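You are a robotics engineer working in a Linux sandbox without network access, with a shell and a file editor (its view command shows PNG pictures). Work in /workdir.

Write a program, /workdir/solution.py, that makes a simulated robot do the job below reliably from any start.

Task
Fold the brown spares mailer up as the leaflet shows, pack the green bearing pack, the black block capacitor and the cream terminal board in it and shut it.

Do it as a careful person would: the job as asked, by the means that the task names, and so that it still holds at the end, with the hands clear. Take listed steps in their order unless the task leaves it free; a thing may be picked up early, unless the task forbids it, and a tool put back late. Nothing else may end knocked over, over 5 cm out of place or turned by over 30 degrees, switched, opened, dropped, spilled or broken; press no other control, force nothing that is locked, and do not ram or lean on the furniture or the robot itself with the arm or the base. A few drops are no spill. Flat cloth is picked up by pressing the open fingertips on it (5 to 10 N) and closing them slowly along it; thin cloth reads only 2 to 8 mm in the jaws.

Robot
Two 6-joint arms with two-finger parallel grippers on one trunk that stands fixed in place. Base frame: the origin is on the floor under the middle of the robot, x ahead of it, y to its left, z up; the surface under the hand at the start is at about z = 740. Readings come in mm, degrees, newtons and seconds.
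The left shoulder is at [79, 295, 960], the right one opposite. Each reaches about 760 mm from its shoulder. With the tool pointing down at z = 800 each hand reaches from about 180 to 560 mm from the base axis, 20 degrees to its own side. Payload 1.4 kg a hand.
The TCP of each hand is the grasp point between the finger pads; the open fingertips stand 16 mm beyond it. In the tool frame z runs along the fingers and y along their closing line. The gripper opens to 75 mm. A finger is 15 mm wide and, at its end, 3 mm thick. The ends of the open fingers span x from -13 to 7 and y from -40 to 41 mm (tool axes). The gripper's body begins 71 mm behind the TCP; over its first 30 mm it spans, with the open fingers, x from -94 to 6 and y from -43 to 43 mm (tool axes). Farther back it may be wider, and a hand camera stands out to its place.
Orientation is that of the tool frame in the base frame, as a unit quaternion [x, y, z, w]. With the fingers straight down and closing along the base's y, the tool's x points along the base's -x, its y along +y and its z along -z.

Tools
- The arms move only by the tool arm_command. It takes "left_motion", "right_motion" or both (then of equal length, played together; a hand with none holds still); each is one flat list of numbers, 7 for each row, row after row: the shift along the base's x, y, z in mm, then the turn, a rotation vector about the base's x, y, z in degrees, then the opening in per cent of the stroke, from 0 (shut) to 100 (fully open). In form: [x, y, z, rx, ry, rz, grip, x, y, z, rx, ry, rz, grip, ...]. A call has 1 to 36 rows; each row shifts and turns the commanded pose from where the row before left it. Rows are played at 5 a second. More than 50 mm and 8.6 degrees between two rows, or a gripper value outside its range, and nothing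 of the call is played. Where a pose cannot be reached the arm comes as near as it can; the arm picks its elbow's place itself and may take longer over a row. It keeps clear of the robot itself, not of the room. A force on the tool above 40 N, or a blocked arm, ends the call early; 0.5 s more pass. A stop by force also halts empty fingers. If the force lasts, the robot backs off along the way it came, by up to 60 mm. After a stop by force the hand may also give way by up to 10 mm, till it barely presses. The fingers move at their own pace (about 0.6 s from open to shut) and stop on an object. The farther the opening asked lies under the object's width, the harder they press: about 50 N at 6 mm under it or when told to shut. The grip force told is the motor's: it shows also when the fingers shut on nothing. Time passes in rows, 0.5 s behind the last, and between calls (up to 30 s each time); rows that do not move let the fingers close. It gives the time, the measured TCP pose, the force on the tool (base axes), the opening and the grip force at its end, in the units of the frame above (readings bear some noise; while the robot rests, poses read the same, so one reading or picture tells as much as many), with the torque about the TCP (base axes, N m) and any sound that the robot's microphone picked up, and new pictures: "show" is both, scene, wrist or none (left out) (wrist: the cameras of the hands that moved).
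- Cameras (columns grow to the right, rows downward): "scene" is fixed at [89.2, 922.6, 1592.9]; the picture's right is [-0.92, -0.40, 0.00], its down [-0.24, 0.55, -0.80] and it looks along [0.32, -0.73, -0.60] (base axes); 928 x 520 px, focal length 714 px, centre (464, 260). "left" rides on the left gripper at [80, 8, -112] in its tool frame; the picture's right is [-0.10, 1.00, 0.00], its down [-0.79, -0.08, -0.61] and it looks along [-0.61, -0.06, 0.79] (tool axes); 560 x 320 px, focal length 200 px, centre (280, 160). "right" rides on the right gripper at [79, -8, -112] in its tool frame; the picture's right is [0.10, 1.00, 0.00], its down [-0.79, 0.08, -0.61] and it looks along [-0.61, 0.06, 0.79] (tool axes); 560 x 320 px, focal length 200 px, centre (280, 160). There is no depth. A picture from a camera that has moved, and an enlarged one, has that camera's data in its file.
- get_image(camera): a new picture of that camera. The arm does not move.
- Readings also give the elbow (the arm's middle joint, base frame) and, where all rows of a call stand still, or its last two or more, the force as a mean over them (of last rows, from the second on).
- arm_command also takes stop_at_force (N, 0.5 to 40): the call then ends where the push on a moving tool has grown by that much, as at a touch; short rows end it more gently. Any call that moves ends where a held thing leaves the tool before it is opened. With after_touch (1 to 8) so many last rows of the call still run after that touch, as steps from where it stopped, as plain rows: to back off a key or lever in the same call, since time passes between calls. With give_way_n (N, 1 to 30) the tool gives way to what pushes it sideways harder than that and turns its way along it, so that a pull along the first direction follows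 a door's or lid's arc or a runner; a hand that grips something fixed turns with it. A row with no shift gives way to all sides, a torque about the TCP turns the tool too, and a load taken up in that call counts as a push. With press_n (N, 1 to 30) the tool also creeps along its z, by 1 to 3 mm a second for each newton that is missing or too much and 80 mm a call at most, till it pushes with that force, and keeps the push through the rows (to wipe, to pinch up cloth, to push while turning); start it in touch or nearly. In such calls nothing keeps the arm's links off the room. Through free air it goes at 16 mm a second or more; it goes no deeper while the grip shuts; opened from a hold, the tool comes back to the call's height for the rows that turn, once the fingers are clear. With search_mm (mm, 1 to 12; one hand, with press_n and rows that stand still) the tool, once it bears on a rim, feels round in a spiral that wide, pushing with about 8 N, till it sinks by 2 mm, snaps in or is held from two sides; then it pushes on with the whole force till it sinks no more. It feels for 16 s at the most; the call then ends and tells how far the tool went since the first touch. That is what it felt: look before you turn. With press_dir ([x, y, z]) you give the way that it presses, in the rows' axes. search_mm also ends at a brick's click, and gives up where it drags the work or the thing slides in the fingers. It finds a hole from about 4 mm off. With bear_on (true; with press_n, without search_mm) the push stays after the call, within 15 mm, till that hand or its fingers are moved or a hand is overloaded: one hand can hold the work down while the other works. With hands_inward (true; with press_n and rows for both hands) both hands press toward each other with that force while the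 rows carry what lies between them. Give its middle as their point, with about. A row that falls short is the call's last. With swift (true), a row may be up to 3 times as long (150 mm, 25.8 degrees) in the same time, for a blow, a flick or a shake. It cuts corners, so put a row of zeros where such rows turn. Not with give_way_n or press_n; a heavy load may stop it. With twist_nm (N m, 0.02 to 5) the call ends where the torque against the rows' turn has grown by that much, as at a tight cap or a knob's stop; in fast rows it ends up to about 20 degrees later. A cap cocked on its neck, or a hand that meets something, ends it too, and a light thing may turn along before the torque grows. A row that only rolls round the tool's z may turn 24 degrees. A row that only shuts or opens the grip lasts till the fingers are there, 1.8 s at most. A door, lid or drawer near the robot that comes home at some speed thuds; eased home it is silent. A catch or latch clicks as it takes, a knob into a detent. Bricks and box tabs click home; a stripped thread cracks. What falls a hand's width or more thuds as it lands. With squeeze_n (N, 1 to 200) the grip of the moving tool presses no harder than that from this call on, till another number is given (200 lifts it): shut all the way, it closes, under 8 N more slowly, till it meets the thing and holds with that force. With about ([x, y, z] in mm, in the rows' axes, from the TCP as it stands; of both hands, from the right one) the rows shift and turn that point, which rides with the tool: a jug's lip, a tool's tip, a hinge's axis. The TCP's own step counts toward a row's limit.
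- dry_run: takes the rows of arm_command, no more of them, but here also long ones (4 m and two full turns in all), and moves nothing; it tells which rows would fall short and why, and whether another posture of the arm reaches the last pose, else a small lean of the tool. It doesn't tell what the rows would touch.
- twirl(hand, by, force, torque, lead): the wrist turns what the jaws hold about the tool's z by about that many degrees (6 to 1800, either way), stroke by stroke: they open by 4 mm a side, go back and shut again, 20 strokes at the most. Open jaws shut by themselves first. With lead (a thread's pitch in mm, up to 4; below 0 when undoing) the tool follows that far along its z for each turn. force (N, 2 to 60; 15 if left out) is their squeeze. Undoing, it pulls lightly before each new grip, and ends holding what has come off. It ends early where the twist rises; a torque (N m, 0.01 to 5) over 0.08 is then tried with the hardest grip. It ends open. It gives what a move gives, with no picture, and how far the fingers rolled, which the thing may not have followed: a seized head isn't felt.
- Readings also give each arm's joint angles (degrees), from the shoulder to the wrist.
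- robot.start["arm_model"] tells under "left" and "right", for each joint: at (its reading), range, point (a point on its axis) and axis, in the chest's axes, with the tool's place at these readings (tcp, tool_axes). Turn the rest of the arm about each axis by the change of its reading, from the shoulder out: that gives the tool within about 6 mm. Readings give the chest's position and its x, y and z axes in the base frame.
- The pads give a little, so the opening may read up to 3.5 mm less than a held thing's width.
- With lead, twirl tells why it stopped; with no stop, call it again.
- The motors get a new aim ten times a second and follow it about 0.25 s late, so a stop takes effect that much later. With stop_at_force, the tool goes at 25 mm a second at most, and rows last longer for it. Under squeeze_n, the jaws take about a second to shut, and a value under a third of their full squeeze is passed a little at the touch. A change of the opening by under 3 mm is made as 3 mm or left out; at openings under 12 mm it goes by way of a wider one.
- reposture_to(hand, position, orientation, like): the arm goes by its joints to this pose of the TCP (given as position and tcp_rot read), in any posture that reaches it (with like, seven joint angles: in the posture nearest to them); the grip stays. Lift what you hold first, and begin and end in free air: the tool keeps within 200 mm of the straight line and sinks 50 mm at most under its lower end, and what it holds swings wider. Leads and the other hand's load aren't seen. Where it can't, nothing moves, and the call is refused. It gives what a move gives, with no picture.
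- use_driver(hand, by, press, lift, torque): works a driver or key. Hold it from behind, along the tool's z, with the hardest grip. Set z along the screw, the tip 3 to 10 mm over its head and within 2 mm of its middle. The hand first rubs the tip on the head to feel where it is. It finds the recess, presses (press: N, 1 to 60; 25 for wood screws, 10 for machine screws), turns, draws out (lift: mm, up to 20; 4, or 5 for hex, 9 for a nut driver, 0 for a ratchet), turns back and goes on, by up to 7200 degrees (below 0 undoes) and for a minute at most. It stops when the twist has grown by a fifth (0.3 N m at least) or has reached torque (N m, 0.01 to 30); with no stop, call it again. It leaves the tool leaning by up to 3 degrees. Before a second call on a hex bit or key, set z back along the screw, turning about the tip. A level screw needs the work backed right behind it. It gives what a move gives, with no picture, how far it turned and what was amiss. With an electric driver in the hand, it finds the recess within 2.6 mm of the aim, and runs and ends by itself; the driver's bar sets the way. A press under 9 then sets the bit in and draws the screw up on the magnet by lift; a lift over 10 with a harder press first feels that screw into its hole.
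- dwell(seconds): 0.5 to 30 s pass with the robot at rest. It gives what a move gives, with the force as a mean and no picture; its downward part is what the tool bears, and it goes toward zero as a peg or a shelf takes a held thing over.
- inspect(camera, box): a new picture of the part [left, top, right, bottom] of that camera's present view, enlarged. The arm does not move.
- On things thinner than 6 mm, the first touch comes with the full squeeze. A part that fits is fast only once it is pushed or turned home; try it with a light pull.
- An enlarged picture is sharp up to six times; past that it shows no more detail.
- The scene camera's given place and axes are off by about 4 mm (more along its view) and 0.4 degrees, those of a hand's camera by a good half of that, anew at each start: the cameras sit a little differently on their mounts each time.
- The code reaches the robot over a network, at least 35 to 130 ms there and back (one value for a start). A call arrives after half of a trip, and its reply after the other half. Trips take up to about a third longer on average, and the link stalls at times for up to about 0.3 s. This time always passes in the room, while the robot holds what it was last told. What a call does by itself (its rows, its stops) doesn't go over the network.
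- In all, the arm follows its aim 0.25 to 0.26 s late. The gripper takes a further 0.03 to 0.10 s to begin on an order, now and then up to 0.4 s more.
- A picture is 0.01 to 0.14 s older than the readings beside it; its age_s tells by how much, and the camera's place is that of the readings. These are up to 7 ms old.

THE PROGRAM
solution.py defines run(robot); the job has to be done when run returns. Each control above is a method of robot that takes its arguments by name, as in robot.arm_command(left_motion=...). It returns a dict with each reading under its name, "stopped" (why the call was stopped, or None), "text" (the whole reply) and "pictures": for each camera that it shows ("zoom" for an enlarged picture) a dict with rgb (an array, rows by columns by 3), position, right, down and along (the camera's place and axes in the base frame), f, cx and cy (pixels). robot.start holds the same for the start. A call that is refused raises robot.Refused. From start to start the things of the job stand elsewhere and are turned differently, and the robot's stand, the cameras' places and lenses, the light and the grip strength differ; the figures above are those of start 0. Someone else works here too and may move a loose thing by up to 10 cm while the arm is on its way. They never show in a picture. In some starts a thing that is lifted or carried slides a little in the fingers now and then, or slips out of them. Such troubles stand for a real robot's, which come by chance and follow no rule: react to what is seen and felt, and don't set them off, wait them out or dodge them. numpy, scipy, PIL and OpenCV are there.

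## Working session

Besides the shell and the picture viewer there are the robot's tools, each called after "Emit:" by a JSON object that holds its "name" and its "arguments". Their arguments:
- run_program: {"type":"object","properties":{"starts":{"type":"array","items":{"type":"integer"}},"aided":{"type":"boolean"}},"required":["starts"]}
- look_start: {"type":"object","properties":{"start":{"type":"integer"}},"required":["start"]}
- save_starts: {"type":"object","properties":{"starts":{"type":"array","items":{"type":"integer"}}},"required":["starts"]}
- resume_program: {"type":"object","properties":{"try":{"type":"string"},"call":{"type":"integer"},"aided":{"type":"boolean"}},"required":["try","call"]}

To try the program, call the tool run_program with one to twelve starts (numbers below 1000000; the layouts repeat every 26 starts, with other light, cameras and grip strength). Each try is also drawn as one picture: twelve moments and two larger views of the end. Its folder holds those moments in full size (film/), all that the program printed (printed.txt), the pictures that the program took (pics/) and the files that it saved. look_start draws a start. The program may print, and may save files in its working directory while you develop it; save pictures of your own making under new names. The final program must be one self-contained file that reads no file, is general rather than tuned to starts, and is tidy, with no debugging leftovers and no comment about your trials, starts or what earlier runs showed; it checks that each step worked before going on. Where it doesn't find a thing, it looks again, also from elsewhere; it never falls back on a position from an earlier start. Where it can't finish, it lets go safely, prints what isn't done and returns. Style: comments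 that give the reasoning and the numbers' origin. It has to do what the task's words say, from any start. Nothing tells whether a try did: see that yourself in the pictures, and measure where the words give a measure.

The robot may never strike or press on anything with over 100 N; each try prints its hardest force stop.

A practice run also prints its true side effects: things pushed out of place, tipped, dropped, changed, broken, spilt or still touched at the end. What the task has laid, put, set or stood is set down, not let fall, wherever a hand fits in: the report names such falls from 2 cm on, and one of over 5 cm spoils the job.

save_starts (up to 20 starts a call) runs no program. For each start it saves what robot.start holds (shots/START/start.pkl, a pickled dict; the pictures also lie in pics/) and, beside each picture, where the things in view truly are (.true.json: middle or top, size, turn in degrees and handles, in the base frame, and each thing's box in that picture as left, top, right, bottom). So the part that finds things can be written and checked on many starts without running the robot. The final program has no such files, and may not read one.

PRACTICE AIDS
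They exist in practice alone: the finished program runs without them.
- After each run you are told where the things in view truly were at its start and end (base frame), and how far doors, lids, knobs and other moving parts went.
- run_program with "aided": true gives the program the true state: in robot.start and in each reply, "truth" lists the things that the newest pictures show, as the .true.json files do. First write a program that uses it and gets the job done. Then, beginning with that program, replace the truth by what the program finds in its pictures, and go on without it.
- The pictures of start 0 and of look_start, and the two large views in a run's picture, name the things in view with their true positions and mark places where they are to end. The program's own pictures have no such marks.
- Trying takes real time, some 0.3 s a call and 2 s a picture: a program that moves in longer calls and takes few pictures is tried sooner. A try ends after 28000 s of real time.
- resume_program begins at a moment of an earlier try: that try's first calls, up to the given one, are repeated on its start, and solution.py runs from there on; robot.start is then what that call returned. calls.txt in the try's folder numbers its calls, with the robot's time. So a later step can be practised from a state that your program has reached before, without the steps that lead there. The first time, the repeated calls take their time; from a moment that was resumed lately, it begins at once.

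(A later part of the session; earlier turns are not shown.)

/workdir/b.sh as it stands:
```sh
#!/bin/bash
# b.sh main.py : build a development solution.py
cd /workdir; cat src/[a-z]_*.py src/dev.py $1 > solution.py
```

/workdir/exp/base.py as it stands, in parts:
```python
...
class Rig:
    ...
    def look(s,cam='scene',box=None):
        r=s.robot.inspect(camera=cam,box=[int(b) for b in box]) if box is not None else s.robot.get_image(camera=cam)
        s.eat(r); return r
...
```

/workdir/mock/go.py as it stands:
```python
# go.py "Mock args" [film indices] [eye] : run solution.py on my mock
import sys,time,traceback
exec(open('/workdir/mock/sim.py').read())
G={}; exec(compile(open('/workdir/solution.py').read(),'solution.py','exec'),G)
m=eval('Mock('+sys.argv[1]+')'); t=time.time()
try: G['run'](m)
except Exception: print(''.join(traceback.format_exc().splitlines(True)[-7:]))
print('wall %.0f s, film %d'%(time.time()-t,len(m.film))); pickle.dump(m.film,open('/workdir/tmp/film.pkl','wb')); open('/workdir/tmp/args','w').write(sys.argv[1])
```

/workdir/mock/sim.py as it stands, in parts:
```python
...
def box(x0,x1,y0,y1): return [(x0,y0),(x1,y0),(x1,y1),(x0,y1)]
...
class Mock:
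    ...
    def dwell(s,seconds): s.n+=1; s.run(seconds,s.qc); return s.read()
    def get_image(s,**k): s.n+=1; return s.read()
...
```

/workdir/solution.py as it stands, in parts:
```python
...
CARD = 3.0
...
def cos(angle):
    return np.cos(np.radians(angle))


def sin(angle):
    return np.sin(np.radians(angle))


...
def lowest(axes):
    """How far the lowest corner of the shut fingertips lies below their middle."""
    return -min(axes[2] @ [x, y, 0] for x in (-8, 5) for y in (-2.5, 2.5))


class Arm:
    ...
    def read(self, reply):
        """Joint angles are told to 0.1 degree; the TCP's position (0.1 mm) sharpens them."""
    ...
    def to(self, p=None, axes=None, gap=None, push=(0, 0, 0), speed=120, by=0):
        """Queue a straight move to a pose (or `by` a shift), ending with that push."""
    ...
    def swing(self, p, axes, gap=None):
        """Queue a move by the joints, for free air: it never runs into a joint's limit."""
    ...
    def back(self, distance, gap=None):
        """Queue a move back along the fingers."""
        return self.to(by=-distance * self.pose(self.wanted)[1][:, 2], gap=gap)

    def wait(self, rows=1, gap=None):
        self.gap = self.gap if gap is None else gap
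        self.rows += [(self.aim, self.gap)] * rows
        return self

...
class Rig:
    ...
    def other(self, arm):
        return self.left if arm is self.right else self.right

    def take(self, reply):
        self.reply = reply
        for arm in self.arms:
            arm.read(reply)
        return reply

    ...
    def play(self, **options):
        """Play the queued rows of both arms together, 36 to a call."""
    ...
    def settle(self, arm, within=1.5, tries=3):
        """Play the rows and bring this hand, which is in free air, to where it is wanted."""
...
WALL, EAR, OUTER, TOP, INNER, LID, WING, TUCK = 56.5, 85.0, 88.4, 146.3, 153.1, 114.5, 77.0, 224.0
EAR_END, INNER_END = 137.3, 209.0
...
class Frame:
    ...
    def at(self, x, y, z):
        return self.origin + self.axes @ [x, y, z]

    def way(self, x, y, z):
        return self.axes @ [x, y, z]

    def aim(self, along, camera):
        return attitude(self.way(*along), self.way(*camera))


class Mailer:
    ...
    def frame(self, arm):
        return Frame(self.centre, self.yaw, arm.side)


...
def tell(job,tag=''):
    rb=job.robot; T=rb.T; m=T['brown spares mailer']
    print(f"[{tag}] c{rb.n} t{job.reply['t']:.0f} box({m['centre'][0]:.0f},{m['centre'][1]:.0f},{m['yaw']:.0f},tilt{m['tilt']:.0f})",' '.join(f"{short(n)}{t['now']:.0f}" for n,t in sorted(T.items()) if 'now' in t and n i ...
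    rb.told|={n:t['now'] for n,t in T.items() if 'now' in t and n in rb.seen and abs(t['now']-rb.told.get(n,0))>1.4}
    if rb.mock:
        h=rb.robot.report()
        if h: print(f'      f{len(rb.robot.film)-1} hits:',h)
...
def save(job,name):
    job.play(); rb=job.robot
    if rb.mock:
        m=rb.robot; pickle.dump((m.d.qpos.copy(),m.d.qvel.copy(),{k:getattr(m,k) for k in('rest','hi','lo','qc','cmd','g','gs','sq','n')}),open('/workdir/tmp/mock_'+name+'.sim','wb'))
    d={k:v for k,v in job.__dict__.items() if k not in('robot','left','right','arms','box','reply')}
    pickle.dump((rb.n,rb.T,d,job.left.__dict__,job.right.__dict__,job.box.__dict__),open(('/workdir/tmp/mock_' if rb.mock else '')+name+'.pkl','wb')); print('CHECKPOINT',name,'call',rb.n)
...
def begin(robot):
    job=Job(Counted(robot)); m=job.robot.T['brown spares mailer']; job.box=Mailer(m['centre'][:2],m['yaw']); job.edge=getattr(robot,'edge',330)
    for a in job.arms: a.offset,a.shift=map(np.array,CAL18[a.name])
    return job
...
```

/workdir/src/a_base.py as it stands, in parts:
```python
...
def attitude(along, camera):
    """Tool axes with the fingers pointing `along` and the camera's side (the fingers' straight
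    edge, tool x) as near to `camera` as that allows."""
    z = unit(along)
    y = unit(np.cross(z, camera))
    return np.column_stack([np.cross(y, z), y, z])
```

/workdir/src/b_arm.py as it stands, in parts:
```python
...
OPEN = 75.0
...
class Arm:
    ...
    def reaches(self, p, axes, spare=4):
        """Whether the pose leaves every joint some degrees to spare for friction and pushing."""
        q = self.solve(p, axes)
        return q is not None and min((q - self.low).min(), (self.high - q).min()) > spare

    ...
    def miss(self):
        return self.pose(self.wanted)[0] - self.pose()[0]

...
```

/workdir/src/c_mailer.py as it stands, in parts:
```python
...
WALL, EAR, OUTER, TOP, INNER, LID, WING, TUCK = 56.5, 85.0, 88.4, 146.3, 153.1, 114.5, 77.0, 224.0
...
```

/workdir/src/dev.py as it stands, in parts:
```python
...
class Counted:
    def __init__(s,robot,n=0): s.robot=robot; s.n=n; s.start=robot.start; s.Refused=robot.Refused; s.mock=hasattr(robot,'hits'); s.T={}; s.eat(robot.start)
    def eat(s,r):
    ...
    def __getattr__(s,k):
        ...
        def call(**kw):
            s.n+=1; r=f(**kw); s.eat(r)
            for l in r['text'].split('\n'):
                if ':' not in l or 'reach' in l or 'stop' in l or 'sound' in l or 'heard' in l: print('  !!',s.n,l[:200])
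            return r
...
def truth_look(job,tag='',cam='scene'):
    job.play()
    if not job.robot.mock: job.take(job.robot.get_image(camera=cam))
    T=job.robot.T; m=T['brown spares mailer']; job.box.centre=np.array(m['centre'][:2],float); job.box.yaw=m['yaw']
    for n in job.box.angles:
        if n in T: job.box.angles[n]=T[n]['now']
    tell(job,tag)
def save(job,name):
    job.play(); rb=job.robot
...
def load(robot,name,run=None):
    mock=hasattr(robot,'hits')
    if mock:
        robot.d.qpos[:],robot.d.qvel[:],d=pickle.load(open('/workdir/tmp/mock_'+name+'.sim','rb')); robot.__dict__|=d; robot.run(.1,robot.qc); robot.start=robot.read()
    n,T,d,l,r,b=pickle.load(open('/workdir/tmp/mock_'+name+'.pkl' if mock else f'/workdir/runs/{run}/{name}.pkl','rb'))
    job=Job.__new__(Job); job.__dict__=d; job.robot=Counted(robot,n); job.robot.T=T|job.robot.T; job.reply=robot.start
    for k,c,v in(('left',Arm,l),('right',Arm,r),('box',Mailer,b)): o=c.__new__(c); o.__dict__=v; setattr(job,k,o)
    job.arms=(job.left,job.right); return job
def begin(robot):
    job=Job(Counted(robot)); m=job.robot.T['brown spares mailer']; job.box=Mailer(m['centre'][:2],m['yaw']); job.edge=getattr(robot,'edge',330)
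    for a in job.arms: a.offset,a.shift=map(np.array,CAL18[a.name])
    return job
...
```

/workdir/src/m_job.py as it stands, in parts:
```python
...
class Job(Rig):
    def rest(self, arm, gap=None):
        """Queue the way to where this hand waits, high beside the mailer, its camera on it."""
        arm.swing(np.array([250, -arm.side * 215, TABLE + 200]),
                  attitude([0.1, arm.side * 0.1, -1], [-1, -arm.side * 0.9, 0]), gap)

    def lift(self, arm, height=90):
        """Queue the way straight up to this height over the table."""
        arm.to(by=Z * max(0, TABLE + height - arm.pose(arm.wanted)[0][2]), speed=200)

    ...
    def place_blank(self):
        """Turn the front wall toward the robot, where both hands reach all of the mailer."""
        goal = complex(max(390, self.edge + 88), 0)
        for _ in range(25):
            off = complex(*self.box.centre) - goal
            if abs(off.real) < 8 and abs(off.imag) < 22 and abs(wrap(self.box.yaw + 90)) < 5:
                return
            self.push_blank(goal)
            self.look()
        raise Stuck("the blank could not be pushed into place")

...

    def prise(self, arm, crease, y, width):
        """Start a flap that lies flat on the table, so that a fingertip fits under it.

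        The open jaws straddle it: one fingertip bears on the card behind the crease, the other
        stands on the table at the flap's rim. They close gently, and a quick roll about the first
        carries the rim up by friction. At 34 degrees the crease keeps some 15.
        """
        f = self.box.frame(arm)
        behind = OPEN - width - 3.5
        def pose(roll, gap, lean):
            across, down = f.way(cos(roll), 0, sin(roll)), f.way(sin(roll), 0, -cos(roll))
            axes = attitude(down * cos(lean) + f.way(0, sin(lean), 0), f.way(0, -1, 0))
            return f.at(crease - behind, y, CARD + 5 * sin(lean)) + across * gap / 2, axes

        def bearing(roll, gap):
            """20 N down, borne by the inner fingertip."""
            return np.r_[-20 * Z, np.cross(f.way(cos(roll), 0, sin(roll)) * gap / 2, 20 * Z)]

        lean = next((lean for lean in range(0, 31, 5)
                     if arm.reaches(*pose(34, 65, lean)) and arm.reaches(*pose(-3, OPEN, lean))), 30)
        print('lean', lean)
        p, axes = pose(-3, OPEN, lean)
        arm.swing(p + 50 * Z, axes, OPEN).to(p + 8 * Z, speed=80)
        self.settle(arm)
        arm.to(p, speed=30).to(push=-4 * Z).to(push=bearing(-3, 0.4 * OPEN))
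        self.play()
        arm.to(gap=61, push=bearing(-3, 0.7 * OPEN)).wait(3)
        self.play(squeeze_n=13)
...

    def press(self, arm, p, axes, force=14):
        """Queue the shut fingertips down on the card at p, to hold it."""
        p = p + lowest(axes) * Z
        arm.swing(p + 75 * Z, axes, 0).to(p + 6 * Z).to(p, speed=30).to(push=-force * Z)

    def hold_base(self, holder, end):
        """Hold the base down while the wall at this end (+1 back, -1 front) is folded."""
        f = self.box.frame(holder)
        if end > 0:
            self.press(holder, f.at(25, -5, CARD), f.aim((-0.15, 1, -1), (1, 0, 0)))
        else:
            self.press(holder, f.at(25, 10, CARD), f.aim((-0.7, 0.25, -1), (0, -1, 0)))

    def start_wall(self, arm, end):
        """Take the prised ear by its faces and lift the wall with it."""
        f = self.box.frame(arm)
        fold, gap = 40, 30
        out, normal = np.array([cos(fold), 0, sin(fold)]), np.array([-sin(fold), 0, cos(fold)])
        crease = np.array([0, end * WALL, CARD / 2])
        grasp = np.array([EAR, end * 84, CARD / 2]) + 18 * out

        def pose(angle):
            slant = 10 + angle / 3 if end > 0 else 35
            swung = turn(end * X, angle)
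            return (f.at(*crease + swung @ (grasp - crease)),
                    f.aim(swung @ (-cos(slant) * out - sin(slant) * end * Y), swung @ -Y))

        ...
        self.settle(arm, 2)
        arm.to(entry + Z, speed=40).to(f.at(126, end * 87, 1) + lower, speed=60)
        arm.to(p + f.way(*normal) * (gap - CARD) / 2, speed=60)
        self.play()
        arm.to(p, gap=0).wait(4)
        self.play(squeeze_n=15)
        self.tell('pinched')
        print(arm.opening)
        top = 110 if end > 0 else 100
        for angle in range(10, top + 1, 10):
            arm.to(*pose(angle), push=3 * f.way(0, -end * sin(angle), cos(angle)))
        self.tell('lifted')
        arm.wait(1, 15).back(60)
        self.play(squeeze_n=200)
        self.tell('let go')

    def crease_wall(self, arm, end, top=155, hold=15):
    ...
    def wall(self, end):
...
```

View /workdir/start0/pics/000_scene.png

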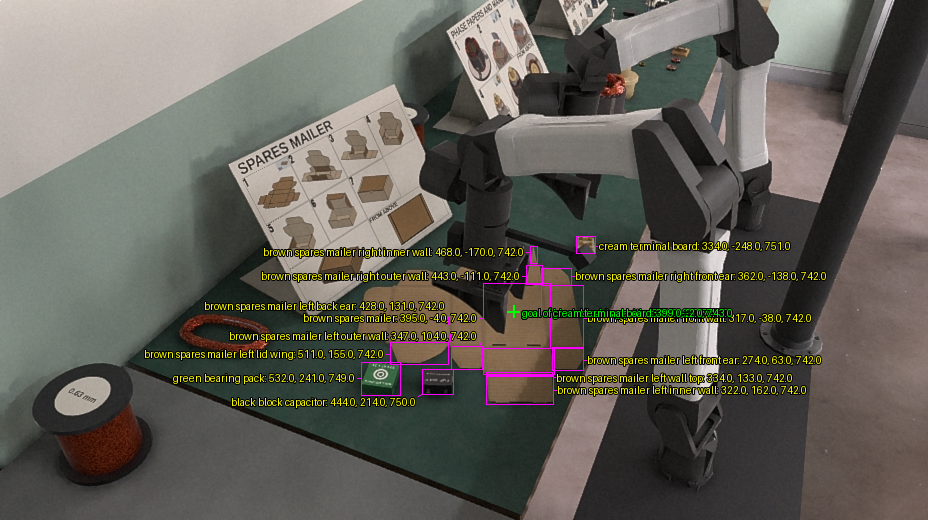

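```bash
cd /workdir; python3 - <<'E'
s=open('src/m_job.py').read()
s=s.replace("""            slant = 10 + angle / 3 if end > 0 else 35
""","""            slant = 10 + angle / 3 if end > 0 else 20
""")
s=s.replace("""        top = 110 if end > 0 else 100
        for angle in range(10, top + 1, 10):
            arm.to(*pose(angle), push=3 * f.way(0, -end * sin(angle), cos(angle)))
        self.tell('lifted')
        arm.wait(1, 15).back(60)
""","""        top = 110 if end > 0 else 100
        for angle in range(10, top + 1, 10):
            arm.to(*pose(angle), push=3 * f.way(0, -end * sin(angle), cos(angle)))
        self.tell('lifted')
        for angle in range(top - 15, 49, -15):
            arm.to(*pose(angle))
        arm.wait(2, 24).back(60)
""")
s=s.replace("""    def prise(self, arm, crease, y, width):""","""    def prise(self, arm, crease, y, width, least=0):""")
s=s.replace("for lean in range(0, 31, 5)\n","for lean in range(least, 31, 5)\n")
s+='''
    def hold_inside(self, holder):
        f = self.box.frame(holder)
        self.press(holder, f.at(28, -12, CARD), f.aim((-0.3, 0.55, -1), -Y))

    def release(self, holder):
        holder.to().back(90)
        self.rest(holder)

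    def fold_ear(self, arm, end, top=155, hold=4):
        f = self.box.frame(arm)
        bearing = 10
        axes = f.aim((-cos(20) * cos(bearing), cos(20) * sin(bearing), -sin(20)), -Y)

        def arc(angle, radius=38, off=8):
            return f.at(EAR + radius * cos(angle) + off * sin(angle),
                        end * (WALL - radius * sin(angle) + off * cos(angle)), 22)

        start = arc(-25, 44)
        arm.swing(start + f.way(50, 0, 60), axes, 0).to(start + f.way(35, 0, 0))
        self.settle(arm, 3)
        arm.to(start)
        for angle in np.linspace(0, top, 9):
            arm.to(arc(angle), push=angle / 150 * f.way(-sin(angle), -end * cos(angle), 0))
        self.tell('ear flat')
        self.take(self.robot.dwell(seconds=hold))
        for angle in (130, 105, 80):
            arm.to(arc(angle))
        arm.to(by=f.way(60, 0, 10))
        self.tell('ear off')

    def ears(self, arm):
        holder = self.other(arm)
        self.hold_inside(holder)
        self.fold_ear(arm, 1)
        self.fold_ear(arm, -1)
        self.lift(arm, 120)
        self.rest(arm)
        self.release(holder)
        self.look('ears')

    def roll_side(self, arm):
        f = self.box.frame(arm)
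        y, lean = -8, 30

        def tilted(tilt):
            return f.aim((-sin(tilt) * cos(lean), sin(lean), -cos(tilt) * cos(lean)), -Y)

        axes = tilted(48)
        entry = f.at(222, y, lowest(axes) + 2)
        arm.swing(entry + 60 * Z, axes, 0).to(entry + 6 * Z)
        self.settle(arm)
        arm.to(entry, speed=40).to(f.at(180, y, lowest(axes) + 3), speed=60)
        arm.to(f.at(150, y, 10), speed=60)
        self.tell('under')
        for angle in range(20, 91, 10):
            arm.to(f.at(OUTER + 45 * cos(angle) + 4 * sin(angle), y, 45 * sin(angle) - 4 * cos(angle) + 1.5),
                   push=angle / 35 * f.way(-sin(angle), 0, cos(angle)))
        self.tell('raised')
        for tilt, gap, z in ((48, 20, 45), (48, 40, 45), (46, 54, 45), (38, 54, 43), (30, 52, 41), (22, 50, 39), (14, 46, 37), (7, 41, 35),
                             (3, 34, 30), (0, 27, 25), (0, 18, 22)):
            p = f.at(90 - gap / 2 * cos(tilt), y, z + gap / 2 * sin(tilt))
            arm.to(p, tilted(tilt), gap, push=f.way(-1.5, 0, -1.5), speed=60)
            if tilt in (46, 22, 7): self.tell(f'roll {tilt}')
        self.tell('rolled')
        arm.to(f.at(85, y, 20), gap=0).wait(4)
        self.play(squeeze_n=30)
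        print('opening', arm.opening)
        self.tell('pinched')
        arm.wait(2, 26).back(70)
        self.play(squeeze_n=200)

    def side(self, arm):
        holder = self.other(arm)
        self.prise(arm, INNER, -3, INNER_END - INNER, 30)
        self.look('prised')
        self.hold_inside(holder)
        self.roll_side(arm)
        self.rest(arm)
        self.release(holder)
        self.look('side')
'''
open('src/m_job.py','w').write(s)
E
cat > t/a.py <<'E'
def run(robot):
    job=begin(robot); job.wall(1); save(job,'back'); job.wall(-1); save(job,'walls')
E
./b.sh t/a.py; cp solution.py tmp/s1.py
cat > t/b.py <<'E'
def run(robot):
    job=begin(robot); job.ears(job.right); job.ears(job.left); save(job,'ears'); job.side(job.right); save(job,'s1'); job.side(job.left); save(job,'s2')
E
sed -i "s#open('/workdir/solution.py').read()#open(sys.argv[2] if len(sys.argv)>2 else '/workdir/solution.py').read()#" mock/go.py
./b.sh t/b.py; export OMP_NUM_THREADS=1
(timeout 500 python3 mock/go.py "blank=(418,0,-90),edge=330" tmp/s1.py > tmp/o1.txt 2>&1 &) ; timeout 500 python3 mock/go.py "blank=(418,0,-90),edge=330,angles={'front wall':88,'back wall':86,'lid':-10,'right front ear':15,'right back ear':15}" > tmp/o2.txt 2>&1; cat tmp/o1.txt tmp/o2.txt
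```

```text
[ear flat] c2 t8 box(418,0,-90,tilt0) BW80 FW88 lid-9 RBE149 RFE15
      f34 hits: base/Ltip 17, Rback ear/Rtip 4
[ear off] c4 t13 box(418,0,-90,tilt0) BW85 RBE73
      f42 hits: base/Ltip 17, Rback ear/Rtip 4
[ear flat] c6 t18 box(418,0,-90,tilt0) RFE145
      f61 hits: base/Ltip 17, Rfront ear/Rtip 6
[ear off] c8 t23 box(418,0,-90,tilt0) RFE71
      f69 hits: base/Ltip 17, Rfront ear/Rtip 3
[ears] c9 t27 box(418,0,-90,tilt0) 
      f86 hits: base/Ltip 15
[ear flat] c11 t34 box(418,0,-90,tilt0) BW79 LBE148
      f116 hits: base/Rtip 17, Lback ear/Ltip 4
[ear off] c13 t40 box(418,0,-90,tilt0) BW85 LBE73
      f124 hits: base/Rtip 17, Lback ear/Ltip 4
[ear flat] c15 t44 box(418,0,-90,tilt0) LFE144
      f144 hits: base/Rtip 17, Lfront ear/Ltip 6
[ear off] c17 t50 box(418,0,-90,tilt0) LFE71
      f152 hits: base/Rtip 18, Lfront ear/Ltip 3
[ears] c18 t54 box(418,0,-90,tilt0) 
      f169 hits: base/Rtip 16
CHECKPOINT ears call 18
lean 30
[rolled] c22 t62 box(419,4,-91,tilt0) RFE82 RIW9
      f204 hits: Rfinger/Rfront ear 2, Rinner wall/Rtip 21, Router wall/Rtip 35, Rtip/Rwall top 19, Rtip/table 29
[prised] c23 t65 box(419,11,-92,tilt0) RFE72
      f220 hits: Rfinger/Rfront ear 6, Rtip/Rwall top 26
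[under] c25 t71 box(419,11,-92,tilt0) RIW28
      f247 hits: base/Ltip 24, Rfinger/Rinner wall 24, Rinner wall/Rtip 8, Rtip/table 9
[raised] c26 t73 box(419,11,-92,tilt0) RBE83 RFE85 RIW44 ROW55 RWT71
      f256 hits: base/Ltip 30, Rfinger/Rinner wall 27, Rinner wall/Rtip 13, Rtip/table 9
[roll 46] c27 t74 box(419,11,-92,tilt0) FW87 RBE93 ROW59
      f260 hits: base/Ltip 16, Rinner wall/Rtip 6
[roll 22] c28 t76 box(419,11,-92,tilt0) BW87 RBE111 RFE87 ROW69
      f267 hits: base/Ltip 16, Rinner wall/Rtip 9
[roll 7] c29 t77 box(419,11,-92,tilt0) BW88 RBE116 RIW47 ROW71 RWT69
      f271 hits: base/Ltip 16, Rinner wall/Rtip 13
[rolled] c30 t78 box(419,11,-92,tilt0) BW92 RBE126 ROW76
      f275 hits: base/Ltip 16, Rinner wall/Rtip 20
opening -1.0
[pinched] c31 t80 box(419,11,-92,tilt0) RBE124 RIW52 RWT64
      f281 hits: base/Ltip 16, Rinner wall/Rtip 29
[side] c33 t85 box(419,11,-92,tilt0) BW84 RBE77 RFE80 RIW24 ROW35 RWT44
      f304 hits: base/Ltip 21, Rinner wall/Rtip 19
CHECKPOINT s1 call 33
lean 30
[rolled] c37 t93 box(419,7,-91,tilt0) LFE84 LIW9 ROW33
      f339 hits: Lfinger/Lfront ear 4, Linner wall/Ltip 26, Louter wall/Ltip 34, Ltip/Lwall top 32, Ltip/table 21
[prised] c38 t97 box(420,0,-90,tilt0) LFE71 ROW34
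      f356 hits: Lfinger/Lfront ear 3, Ltip/Lwall top 32
[under] c40 t103 box(420,0,-90,tilt0) LIW38 LWT22
      f383 hits: base/Rtip 23, Lfinger/Linner wall 29, Linner wall/Ltip 8
[raised] c41 t105 box(420,0,-90,tilt0) BW83 FW83 LBE81 LFE81 LIW46 LOW52 LWT69 RBE75 RFE75
      f392 hits: base/Rtip 25, Lfinger/Linner wall 8, Linner wall/Ltip 10
[roll 46] c42 t106 box(420,0,-90,tilt0) LBE88 LFE83 LIW48 LOW55 LWT67
      f396 hits: base/Rtip 16, Linner wall/Ltip 7
[roll 22] c43 t108 box(420,0,-90,tilt0) LBE101 LFE94 LIW51 LOW61 LWT65
      f403 hits: base/Rtip 16, Linner wall/Ltip 10
[roll 7] c44 t109 box(420,0,-90,tilt0) FW85 LIW53 LWT63 ROW33
      f407 hits: base/Rtip 16, Linner wall/Ltip 12
[rolled] c45 t110 box(420,0,-90,tilt0) BW87 FW87 LBE118 LFE111 LOW70 ROW23
      f411 hits: base/Rtip 16, Linner wall/Ltip 19
opening -1.0
[pinched] c46 t111 box(420,0,-90,tilt0) BW90 LBE126 LFE88 LOW74 RFE73 ROW11
      f417 hits: base/Rtip 16, Linner wall/Ltip 22
[side] c48 t117 box(420,0,-90,tilt0) BW84 FW85 LBE76 LFE77 LIW25 LOW33 LWT39 ROW26
      f440 hits: base/Rtip 18, Linner wall/Ltip 21
CHECKPOINT s2 call 48
wall 68 s, film 441
```

```bash
cd /workdir; sleep 20; cat tmp/o1.txt
```

```text
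lean 20
[rolled] c4 t9 box(417,7,-90,tilt0) RBE36
      f36 hits: back wall/Rtip 52, Rback ear/Rtip 35, Rtip/table 20
[prised] c5 t12 box(417,7,-90,tilt0) RBE13
      f53 hits: Rback ear/Rtip 22
[pinched] c8 t21 box(417,7,-91,tilt0) RBE40
      f92 hits: base/Ltip 14, Rback ear/Rfinger 12, Rback ear/Rtip 22
2.9
[lifted] c9 t26 box(417,7,-91,tilt0) BW93 RBE51
      f115 hits: base/Ltip 15, Rback ear/Rfinger 12, Rback ear/Rtip 37
[let go] c10 t29 box(423,14,-90,tilt0) BW42 lid-2 RBE23
      f130 hits: base/Ltip 46, Rback ear/Rtip 181, Rfinger/Rlid wing 1
[under] c12 t34 box(423,14,-90,tilt0) 
      f149 hits: base/Ltip 15
[flat] c13 t36 box(421,14,-90,tilt0) BW96 lid0
      f159 hits: back wall/Rtip 13, base/Ltip 21, Rback ear/Rfinger 0, Rback ear/Rtip 2
[off] c15 t54 box(418,14,-92,tilt0) BW48 lid-2
      f174 hits: back wall/Rtip 11, base/Ltip 30, Rback ear/Rtip 3
[done] c16 t58 box(418,14,-92,tilt0) 
      f192 hits: base/Ltip 15
CHECKPOINT back call 16
lean 0
[rolled] c20 t67 box(420,17,-93,tilt0) RFE10
      f230 hits: front wall/Rtip 38, Rfront ear/Rtip 35, Rtip/table 26
[prised] c21 t70 box(420,17,-93,tilt0) 
      f246 hits: front wall/Rtip 25
[pinched] c24 t78 box(420,17,-92,tilt0) RFE40
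      f278 hits: base/Ltip 15, Rfinger/Rfront ear 14, Rfront ear/Rtip 22
2.9
    ~~~~~~~~~~~~~~~^^^^^^^^^^
  File "solution.py", line 571, in start_wall
    arm.to(*pose(angle), push=3 * f.way(0, -end * sin(angle), cos(angle)))
    ~~~~~~^^^^^^^^^^^^^^^^^^^^^^^^^^^^^^^^^^^^^^^^^^^^^^^^^^^^^^^^^^^^^^^^
  File "solution.py", line 197, in to
    raise OutOfReach(f"the {self.name} hand can't reach {np.round(p)}")
OutOfReach: the right hand can't reach [371. -80. 769.]

wall 70 s, film 279
```

```bash
cd /workdir; python3 - <<'E'
s=open('src/m_job.py').read()
a=s.index("    def prise(self"); b=s.index("    def press(self")
s=s[:a]+'''    def prise(self, arm, crease, out, width, least=0, top=34, squeeze=13):
        """Start a flap that lies flat on the table, so that a fingertip fits under it.

        The open jaws straddle it: one fingertip bears on the card behind the crease, the other
        stands on the table at the flap's rim. They close gently, and a quick roll about the first
        carries the rim up by friction. At 34 degrees the crease keeps some 15.
        """
        f = self.box.frame(arm)
        behind = OPEN - width - 3.5
        pivot = f.at(*crease, CARD) - behind * f.way(*out)
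        out, ahead = f.way(*out), f.way(out[1], out[0], 0)

        def across(roll):
            return out * cos(roll) + Z * sin(roll)

        def pose(roll, gap, lean):
            axes = attitude(across(roll - 90) * cos(lean) + ahead * sin(lean), -ahead)
            return pivot + 5 * sin(lean) * Z + across(roll) * gap / 2, axes

        def bearing(roll, gap):
            """20 N down, borne by the inner fingertip."""
            return np.r_[-20 * Z, np.cross(across(roll) * gap / 2, 20 * Z)]

        lean = next((lean for lean in range(least, 41, 5)
                     if arm.reaches(*pose(top, 65, lean)) and arm.reaches(*pose(-3, OPEN, lean))), 40)
        print('lean', lean)
        p, axes = pose(-3, OPEN, lean)
        arm.swing(p + 50 * Z - 20 * ahead, axes, OPEN).to(p + 8 * Z, speed=80)
        self.settle(arm)
        arm.to(p, speed=30).to(push=-4 * Z).to(push=bearing(-3, 0.4 * OPEN))
        self.play()
        arm.to(gap=61, push=bearing(-3, 0.7 * OPEN)).wait(3)
        self.play(squeeze_n=squeeze)
        print('gap', arm.opening, 'miss', arm.miss())
        for roll in np.linspace(0, top, 7)[1:]:
            gap = np.sqrt(width ** 2 - (behind * sin(roll)) ** 2) + behind * cos(roll)
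            arm.to(*pose(roll, gap, lean), gap=45, push=bearing(roll, gap))
        arm.wait(1)
        self.look('rolled')
        print('gap', arm.opening)
        arm.wait(2, OPEN).to().to(by=5 * out + 15 * Z).to(p + 60 * Z - 20 * ahead, axes)
        self.play(squeeze_n=200)

'''+s[b:]
a=s.index("    def start_wall(self"); b=s.index("    def hold_inside(self")
s=s[:a]+'''    def crease_back(self, arm, top=155, hold=15):
        f = self.box.frame(arm)

        def pose(angle, radius, x, rise, bearing, off=6):
            p = f.at(x, WALL + radius * cos(angle) + off * sin(angle),
                     CARD / 2 + radius * sin(angle) - off * cos(angle))
            return p, f.aim((-cos(rise) * cos(bearing), cos(rise) * sin(bearing), -sin(rise)), -Y)

        _, axes = pose(0, 0, 0, 40, 35)
        entry = f.at(140, 172, lowest(axes) + 1.5)
        arm.swing(entry + 50 * Z, axes, 0).to(entry + 6 * Z)
        self.settle(arm)
        arm.to(entry, speed=40).to(f.at(112, 178, lowest(axes) + 2.5), speed=50)
        self.look('under')
        for stop in ((12, 121, 104, 36, 32), (25, 115, 98, 32, 24), (40, 100, 85, 26, 12), (52, 80, 72, 22, 4),
                     (62, 60, 68, 20, 0), (72, 45, 68, 20, 0)):
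            arm.to(*pose(*stop), push=2 * f.way(0, -sin(stop[0]), cos(stop[0])))
            if stop[0] in (25, 52): self.look('lift')
        for angle in np.linspace(85, top, 6):
            arm.to(*pose(angle, 44, 68, 20, 0), push=angle / 35 * f.way(0, -sin(angle), cos(angle)))
        self.look('flat')
        self.take(self.robot.dwell(seconds=hold))
        for angle in np.linspace(top, 70, 5)[1:]:
            arm.to(*pose(angle, 44, 68, 20, 0))
        arm.to(by=f.way(80, 0, 25))

    def crease_front(self, arm, top=160, hold=15):
        f = self.box.frame(arm)
        axes = f.aim((-0.3, 1, -1), X)

        def arc(angle, radius=44, off=5):
            return f.at(45, -WALL - radius * cos(angle) - off * sin(angle),
                        CARD / 2 + radius * sin(angle) - off * cos(angle))

        entry = f.at(45, -126, lowest(axes) + 1.5)
        arm.swing(entry + 50 * Z, axes, 0).to(entry + 6 * Z)
        self.settle(arm)
        arm.to(entry, speed=40).to(f.at(45, -102, lowest(axes) + 2.5), speed=50)
        self.look('under')
        for angle in np.linspace(20, top, 11):
            arm.to(arc(angle), push=angle / 35 * f.way(0, sin(angle), cos(angle)))
        self.look('flat')
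        self.take(self.robot.dwell(seconds=hold))
        for angle in np.linspace(top, 70, 5)[1:]:
            arm.to(arc(angle))

    def wall(self, end):
        arm, holder = self.right, self.left
        if end > 0:
            self.prise(arm, (WING, 178), X, 48.8)
        else:
            self.prise(arm, (45, -WALL), -Y, 57.8, squeeze=16)
        self.look('prised')
        self.hold_base(holder, end)
        if end > 0:
            self.crease_back(arm)
        else:
            self.crease_front(arm)
        self.lift(arm, 150)
        holder.to().back(70)
        self.rest(holder)
        self.look('done')

'''+s[b:]
s=s.replace("self.prise(arm, INNER, -3, INNER_END - INNER, 30)","self.prise(arm, (INNER, -3), X, INNER_END - INNER, 30)")
open('src/m_job.py','w').write(s)
d=open('src/dev.py').read()
d=d.replace("""    if not job.robot.mock: job.take(job.robot.get_image(camera=cam))
""","""    if not job.robot.mock:
        c=job.robot.__dict__.setdefault('cam',pickle.load(open('/workdir/shots/18/start.pkl','rb'))['pictures']['scene'])
        v=np.r_[job.box.centre+[30,0],790]-c['position']; u=[c['cx']+c['f']*(v@c['right'])/(v@c['along']),c['cy']+c['f']*(v@c['down'])/(v@c['along'])]
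        r=job.take(job.robot.inspect(camera='scene',box=[int(u[0]-150),int(u[1]-120),int(u[0]+150),int(u[1]+105)]))
        im=cv2.putText(r['pictures']['zoom']['rgb'][...,::-1].copy(),f'{job.robot.n} {tag}',(5,40),0,1.4,(0,255,255),2); cv2.imwrite(f'z{job.robot.n:03d}.png',im)
""")
open('src/dev.py','w').write(d)
E
cat > t/a.py <<'E'
def run(robot):
    job=begin(robot); job.wall(1); save(job,'back'); job.wall(-1); save(job,'walls')
E
./b.sh t/a.py; export OMP_NUM_THREADS=1; timeout 500 python3 mock/go.py "blank=(418,0,-90),edge=330"; python3 -c "
import json
for t in json.load(open('/workdir/shots/18/pics/000_scene.true.json')): print(t) if 'mailer ' not in t['name'] else 0" 2>&1 | cut -c1-220; cat m.py
```

```text
lean 35
gap 68.8 miss [ 0.7 -0.4 -0.4]
[rolled] c4 t9 box(417,2,-90,tilt0) RLW9
      f38 hits: lid/Rtip 28, Rlid wing/Rtip 24, Rtip/table 22
gap 44.3
[prised] c5 t13 box(417,2,-90,tilt0) 
      f54 hits: lid/Rtip 23
[under] c7 t19 box(417,2,-90,tilt0) RLW12
      f84 hits: base/Ltip 16, Rlid wing/Rtip 5, Rtip/table 0
[lift] c8 t20 box(417,2,-90,tilt0) BW8 lid7 RLW48
      f88 hits: base/Ltip 14, Rlid wing/Rtip 3
[lift] c9 t22 box(417,2,-90,tilt0) BW5 lid55 RLW90
      f93 hits: base/Ltip 14, Rlid wing/Rtip 3
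[flat] c10 t24 box(416,4,-89,tilt0) BW0 lid31 RLW43
      f102 hits: base/Ltip 25, Rbody/Rinner wall 8, Rlid wing/Rtip 7
[done] c12 t43 box(416,4,-89,tilt0) 
      f121 hits: base/Ltip 15, Rbody/Rinner wall 6
CHECKPOINT back call 12
lean 10
gap 70.2 miss [-1.2  0.8  0.8]
[rolled] c16 t53 box(420,5,-89,tilt0) FW37
      f165 hits: base/Rtip 27, front wall/Rtip 42
gap 54.2
[prised] c17 t56 box(420,5,-89,tilt0) FW11
      f182 hits: front wall/Rtip 37
[under] c22 t65 box(420,5,-89,tilt0) 
      f216 hits: base/Ltip 14, Rmotor/stand 58, Rmotor5/stand 97
[flat] c23 t67 box(420,5,-89,tilt0) 
      f228 hits: base/Ltip 14, base/Rtip 6, Rmotor/stand 47
[done] c25 t86 box(420,5,-89,tilt0) 
      f245 hits: base/Ltip 15, base/Rtip 3
CHECKPOINT walls call 25
wall 79 s, film 246
Traceback (most recent call last):
  File "<string>", line 3, in <module>
    for t in json.load(open('/workdir/shots/18/pics/000_scene.true.json')): print(t) if 'mailer ' not in t['name'] else 0
                                                                                                         ~^^^^^^^^
TypeError: string indices must be integers, not 'str'
#!/usr/bin/env python3
# montage: m.py out cols width files...
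import sys
from PIL import Image, ImageDraw
out,cols,w=sys.argv[1],int(sys.argv[2]),int(sys.argv[3]); F=sys.argv[4:]
h=w*520//928
W=Image.new('RGB',(cols*w,((len(F)+cols-1)//cols)*h))
for i,f in enumerate(F):
    im=Image.open(f).convert('RGB'); im.thumbnail((w,h)) if im.width>w else None
    if im.width<w*.9: im=im.resize((w,w*im.height//im.width))
    ImageDraw.Draw(im).text((3,3),f.split('/')[-1],fill=(255,255,0))
    W.paste(im,((i%cols)*w,(i//cols)*h))
W.save(out)
```

```bash
cd /workdir; python3 - <<'E'
s=open('src/m_job.py').read()
s=s.replace("goal = complex(max(390, self.edge + 88), 0)","goal = complex(403, 0)")
s=s.replace("""(12, 121, 104, 36, 32), (25, 115, 98, 32, 24), (40, 100, 85, 26, 12), (52, 80, 72, 22, 4),
                     (62, 60, 68, 20, 0), (72, 45, 68, 20, 0)):""","""(10, 121, 106, 36, 32), (22, 118, 100, 30, 26), (34, 112, 92, 25, 18), (46, 104, 80, 22, 10),
                     (54, 85, 68, 20, 4), (62, 60, 68, 20, 0), (72, 45, 68, 20, 0)):""")
s=s.replace("if stop[0] in (25, 52)","if stop[0] in (22, 46, 62)")
s=s.replace("axes = f.aim((-0.3, 1, -1), X)","axes = f.aim((-0.15, 0.6, -1), X)")
s=s.replace("""f.at(45, -102, lowest(axes) + 2.5), speed=50)""","""f.at(45, -106, lowest(axes) + 2.5), speed=50)""")
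s=s.replace("""            arm.to(arc(angle), push=angle / 35 * f.way(0, sin(angle), cos(angle)))""","""            arm.to(arc(angle, max(44, 52 - angle / 8)), push=angle / 35 * f.way(0, sin(angle), cos(angle)))""")
open('src/m_job.py','w').write(s)
E
cat > t/a.py <<'E'
def run(robot):
    job=begin(robot); job.look('start'); job.place_blank(); job.rest(job.left); job.rest(job.right); job.look('placed'); save(job,'placed'); job.wall(1); save(job,'back')
E
./b.sh t/a.py; python3 -c "
import json
J=json.load(open('/workdir/shots/18/pics/000_scene.true.json')); print(J.keys())
for t in J['things']: print(t) if 'mailer ' not in t['name'] else 0" 2>&1 | cut -c1-220
```

```text
dict_keys(['time_s', 'things'])
{'name': 'brown spares mailer', 'centre': [469.0, -72.0, 741.0], 'size': [176.0, 113.0, 3.0], 'yaw': -87.0, 'tilt': 0, 'foot_top_z': [740.0, 743.0], 'box': [435, 264, 514, 338]}
{'name': 'green bearing pack', 'centre': [523.0, 262.0, 749.0], 'size': [50.0, 50.0, 18.0], 'yaw': -70.0, 'tilt': 0, 'foot_top_z': [740.0, 758.0], 'box': [469, 183, 499, 205]}
{'name': 'black block capacitor', 'centre': [696.0, 104.0, 750.0], 'size': [47.0, 42.0, 21.0], 'yaw': 13.0, 'tilt': 0, 'foot_top_z': [740.0, 761.0], 'box': [564, 222, 594, 243]}
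{'name': 'cream terminal board', 'centre': [407.0, -386.0, 751.0], 'size': [56.0, 36.0, 23.0], 'yaw': -152.0, 'tilt': 0, 'foot_top_z': [740.0, 763.0], 'box': [419, 435, 469, 481]}
```

Emit:
{"name": "run_program", "arguments": {"starts": [18], "aided": true}}

```text
start 18: the program crashed; ended at 0 s after 1 calls; force stops 0; side effects: none; picture: runs/026_start18/film.png
truly, at the start (base frame, mm): brown spares mailer middle [469.0, -72.0, 741.0], turned -87.0 degrees; green bearing pack middle [523.0, 262.0, 749.0], turned -70.0 degrees; brown spares mailer inside top [473.0, -72.0, 743.0], turned -87.0 degrees; black block capacitor middle [696.0, 104.0, 750.0], turned 13.0 degrees; cream terminal board middle [407.0, -386.0, 751.0], turned -152.0 degrees; brown spares mailer right front ear middle [391.0, -186.0, 741.0], turned to -0.0 degrees (shut 90.0, open 0.0); brown spares mailer front wall middle [384.0, -76.0, 741.0], turned to 0.0 degrees (shut 90.0, open 0.0); brown spares mailer right outer wall middle [475.0, -189.0, 741.0], turned to -0.0 degrees (shut 90.0, open 0.0); brown spares mailer left front ear middle [380.0, 33.0, 741.0], turned to -0.0 degrees (shut 90.0, open 0.0); brown spares mailer right wall top middle [477.0, -222.0, 741.0], turned to 0.0 degrees (shut 90.0, open 0.0); brown spares mailer right inner wall middle [478.0, -254.0, 741.0], turned to 0.0 degrees (shut 90.0, open 0.0); brown spares mailer left outer wall middle [463.0, 45.0, 741.0], turned to -0.0 degrees (shut 90.0, open 0.0); brown spares mailer right back ear middle [559.0, -178.0, 741.0], turned to 0.0 degrees (shut 90.0, open 0.0); brown spares mailer back wall middle [555.0, -68.0, 741.0], turned to -0.0 degrees (shut 90.0, open 0.0); brown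 spares mailer left wall top middle [462.0, 78.0, 741.0], turned to 0.0 degrees (shut 90.0, open 0.0); brown spares mailer left inner wall middle [460.0, 109.0, 741.0], turned to 0.0 degrees (shut 90.0, open 0.0)
truly, at the end (base frame, mm): brown spares mailer middle [469.0, -72.0, 741.0], turned -87.0 degrees; green bearing pack middle [523.0, 262.0, 749.0], turned -70.0 degrees; brown spares mailer inside top [473.0, -72.0, 743.0], turned -87.0 degrees; black block capacitor middle [696.0, 104.0, 750.0], turned 13.0 degrees; cream terminal board middle [407.0, -386.0, 751.0], turned -152.0 degrees; brown spares mailer right front ear middle [391.0, -186.0, 741.0], turned to -0.0 degrees (shut 90.0, open 0.0); brown spares mailer front wall middle [384.0, -76.0, 741.0], turned to 0.0 degrees (shut 90.0, open 0.0); brown spares mailer right outer wall middle [475.0, -189.0, 741.0], turned to -0.0 degrees (shut 90.0, open 0.0); brown spares mailer left front ear middle [380.0, 33.0, 741.0], turned to -0.0 degrees (shut 90.0, open 0.0); brown spares mailer right wall top middle [477.0, -222.0, 741.0], turned to 0.0 degrees (shut 90.0, open 0.0); brown spares mailer right inner wall middle [478.0, -254.0, 741.0], turned to 0.0 degrees (shut 90.0, open 0.0); brown spares mailer left outer wall middle [463.0, 45.0, 741.0], turned to -0.0 degrees (shut 90.0, open 0.0); brown spares mailer right back ear middle [559.0, -178.0, 741.0], turned to 0.0 degrees (shut 90.0, open 0.0); brown spares mailer back wall middle [555.0, -68.0, 741.0], turned to -0.0 degrees (shut 90.0, open 0.0); brown spares mailer left wall top middle [462.0, 78.0, 741.0], turned to 0.0 degrees (shut 90.0, open 0.0); brown spares mailer left inner wall middle [460.0, 109.0, 741.0], turned to 0.0 degrees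 (shut 90.0, open 0.0)
truly, parts that move: brown spares mailer right front ear turns from 90 (shut) to 0 (open) degrees: -0 at the start, -0 to -0 on the way, -0 at the end; brown spares mailer front wall turns from 90 (shut) to 0 (open) degrees: 0 at the start, 0 to 0 on the way, 0 at the end; brown spares mailer right outer wall turns from 90 (shut) to 0 (open) degrees: -0 at the start, -0 to -0 on the way, -0 at the end; brown spares mailer left front ear turns from 90 (shut) to 0 (open) degrees: -0 at the start, -0 to -0 on the way, -0 at the end; brown spares mailer right wall top turns from 90 (shut) to 0 (open) degrees: 0 at the start, 0 to 0 on the way, 0 at the end; brown spares mailer right inner wall turns from 90 (shut) to 0 (open) degrees: 0 at the start, 0 to 0 on the way, 0 at the end; brown spares mailer left outer wall turns from 90 (shut) to 0 (open) degrees: -0 at the start, -0 to -0 on the way, -0 at the end; brown spares mailer right back ear turns from 90 (shut) to 0 (open) degrees: 0 at the start, 0 to 0 on the way, 0 at the end
[start] c0 t0 box(469,-72,-87,tilt0) 
Traceback (most recent call last):
  File "solution.py", line 750, in run
    job=begin(robot); job.look('start'); job.place_blank(); job.rest(job.left); job.rest(job.right); job.look('placed'); save(job,'placed'); job.wall(1); save(job,'back')
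                      ~~~~~~~~^^^^^^^^^
  File "solution.py", line 728, in truth_look
    tell(job,tag)
    ~~~~^^^^^^^^^
  File "solution.py", line 716, in tell
    h=rb.robot.report()
Refused: no such method
```

```bash
cd /workdir; sed -i "s/hasattr(robot,'hits')/(type(robot).__name__=='Mock')/g; s/getattr(robot,'edge',330)/(robot.edge if job.robot.mock else 330)/" src/dev.py; grep -n "Mock" src/dev.py | cut -c1-170; ./b.sh t/a.py; python3 -m py_compile solution.py; cat t/a.py
```

```text
7:    def __init__(s,robot,n=0): s.robot=robot; s.n=n; s.start=robot.start; s.Refused=robot.Refused; s.mock=(type(robot).__name__=='Mock'); s.T={}; s.eat(robot.start)
45:    mock=(type(robot).__name__=='Mock')
def run(robot):
    job=begin(robot); job.look('start'); job.place_blank(); job.rest(job.left); job.rest(job.right); job.look('placed'); save(job,'placed'); job.wall(1); save(job,'back')
```

Emit:
{"name": "run_program", "arguments": {"starts": [18], "aided": true}}

```text
start 18: the program crashed; ended at 0 s after 1 calls; force stops 0; side effects: none; picture: runs/027_start18/film.png
truly, at the start (base frame, mm): brown spares mailer middle [469.0, -72.0, 741.0], turned -87.0 degrees; green bearing pack middle [523.0, 262.0, 749.0], turned -70.0 degrees; brown spares mailer inside top [473.0, -72.0, 743.0], turned -87.0 degrees; black block capacitor middle [696.0, 104.0, 750.0], turned 13.0 degrees; cream terminal board middle [407.0, -386.0, 751.0], turned -152.0 degrees; brown spares mailer right front ear middle [391.0, -186.0, 741.0], turned to -0.0 degrees (shut 90.0, open 0.0); brown spares mailer front wall middle [384.0, -76.0, 741.0], turned to 0.0 degrees (shut 90.0, open 0.0); brown spares mailer right outer wall middle [475.0, -189.0, 741.0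], turned to -0.0 degrees (shut 90.0, open 0.0); brown spares mailer left front ear middle [380.0, 33.0, 741.0], turned to -0.0 degrees (shut 90.0, open 0.0); brown spares mailer right wall top middle [477.0, -222.0, 741.0], turned to 0.0 degrees (shut 90.0, open 0.0); brown spares mailer right inner wall middle [478.0, -254.0, 741.0], turned to 0.0 degrees (shut 90.0, open 0.0); brown spares mailer left outer wall middle [463.0, 45.0, 741.0], turned to -0.0 degrees (shut 90.0, open 0.0); brown spares mailer right back ear middle [559.0, -178.0, 741.0], turned to 0.0 degrees (shut 90.0, open 0.0); brown spares mailer back wall middle [555.0, -68.0, 741.0], turned to -0.0 degrees (shut 90.0, open 0.0); brown spares mailer left wall top middle [462.0, 78.0, 741.0], turned to 0.0 degrees (shut 90.0, open 0.0); brown spares mailer left inner wall middle [460.0, 109.0, 741.0], turned to 0.0 degrees (shut 90.0, open 0.0)
truly, at the end (base frame, mm): brown spares mailer middle [469.0, -72.0, 741.0], turned -87.0 degrees; green bearing pack middle [523.0, 262.0, 749.0], turned -70.0 degrees; brown spares mailer inside top [473.0, -72.0, 743.0], turned -87.0 degrees; black block capacitor middle [696.0, 104.0, 750.0], turned 13.0 degrees; cream terminal board middle [407.0, -386.0, 751.0], turned -152.0 degrees; brown spares mailer right front ear middle [391.0, -186.0, 741.0], turned to -0.0 degrees (shut 90.0, open 0.0); brown spares mailer front wall middle [384.0, -76.0, 741.0], turned to 0.0 degrees (shut 90.0, open 0.0); brown spares mailer right outer wall middle [475.0, -189.0, 741.0], turned to -0.0 degrees (shut 90.0, open 0.0); brown spares mailer left front ear middle [380.0, 33.0, 741.0], turned to -0.0 degrees (shut 90.0, open 0.0); brown spares mailer right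 wall top middle [477.0, -222.0, 741.0], turned to 0.0 degrees (shut 90.0, open 0.0); brown spares mailer right inner wall middle [478.0, -254.0, 741.0], turned to 0.0 degrees (shut 90.0, open 0.0); brown spares mailer left outer wall middle [463.0, 45.0, 741.0], turned to -0.0 degrees (shut 90.0, open 0.0); brown spares mailer right back ear middle [559.0, -178.0, 741.0], turned to 0.0 degrees (shut 90.0, open 0.0); brown spares mailer back wall middle [555.0, -68.0, 741.0], turned to -0.0 degrees (shut 90.0, open 0.0); brown spares mailer left wall top middle [462.0, 78.0, 741.0], turned to 0.0 degrees (shut 90.0, open 0.0); brown spares mailer left inner wall middle [460.0, 109.0, 741.0], turned to 0.0 degrees (shut 90.0, open 0.0)
truly, parts that move: brown spares mailer right front ear turns from 90 (shut) to 0 (open) degrees: -0 at the start, -0 to -0 on the way, -0 at the end; brown spares mailer front wall turns from 90 (shut) to 0 (open) degrees: 0 at the start, 0 to 0 on the way, 0 at the end; brown spares mailer right outer wall turns from 90 (shut) to 0 (open) degrees: -0 at the start, -0 to -0 on the way, -0 at the end; brown spares mailer left front ear turns from 90 (shut) to 0 (open) degrees: -0 at the start, -0 to -0 on the way, -0 at the end; brown spares mailer right wall top turns from 90 (shut) to 0 (open) degrees: 0 at the start, 0 to 0 on the way, 0 at the end; brown spares mailer right inner wall turns from 90 (shut) to 0 (open) degrees: 0 at the start, 0 to 0 on the way, 0 at the end; brown spares mailer left outer wall turns from 90 (shut) to 0 (open) degrees: -0 at the start, -0 to -0 on the way, -0 at the end; brown spares mailer right back ear turns from 90 (shut) to 0 (open) degrees: 0 at the start, 0 to 0 on the way, 0 at the end
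  !! 1 2.31 times; it has an f, cx and cy of its own
Traceback (most recent call last):
  File "solution.py", line 750, in run
    job=begin(robot); job.look('start'); job.place_blank(); job.rest(job.left); job.rest(job.right); job.look('placed'); save(job,'placed'); job.wall(1); save(job,'back')
                      ~~~~~~~~^^^^^^^^^
  File "solution.py", line 723, in truth_look
    r=job.take(job.robot.inspect(camera='scene',box=[int(u[0]-150),int(u[1]-120),int(u[0]+150),int(u[1]+105)]))
  File "solution.py", line 267, in take
    arm.read(reply)
    ~~~~~~~~^^^^^^^
  File "solution.py", line 115, in read
    q = np.array(reply[self.name + "_joint angles"])[JOINTS]
                 ~~~~~^^^^^^^^^^^^^^^^^^^^^^^^^^^^^
KeyError: 'left_joint angles'
```

```bash
cd /workdir; python3 - <<'E'
d=open('src/dev.py').read()
d=d.replace("r=job.take(job.robot.inspect(camera='scene',box=[int(u[0]-150),int(u[1]-120),int(u[0]+150),int(u[1]+105)]))","r=job.robot.inspect(camera='scene',box=[int(u[0]-150),int(u[1]-120),int(u[0]+150),int(u[1]+105)])\n        if not r.get('truth'): print('no truth in zoom'); job.robot.get_image(camera='scene')")
d=d.replace("if ':' not in l or","if 'cx and cy' in l: continue\n                if ':' not in l or")
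open('src/dev.py','w').write(d)
E
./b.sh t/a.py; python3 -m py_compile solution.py
```

```text
(no output)
```

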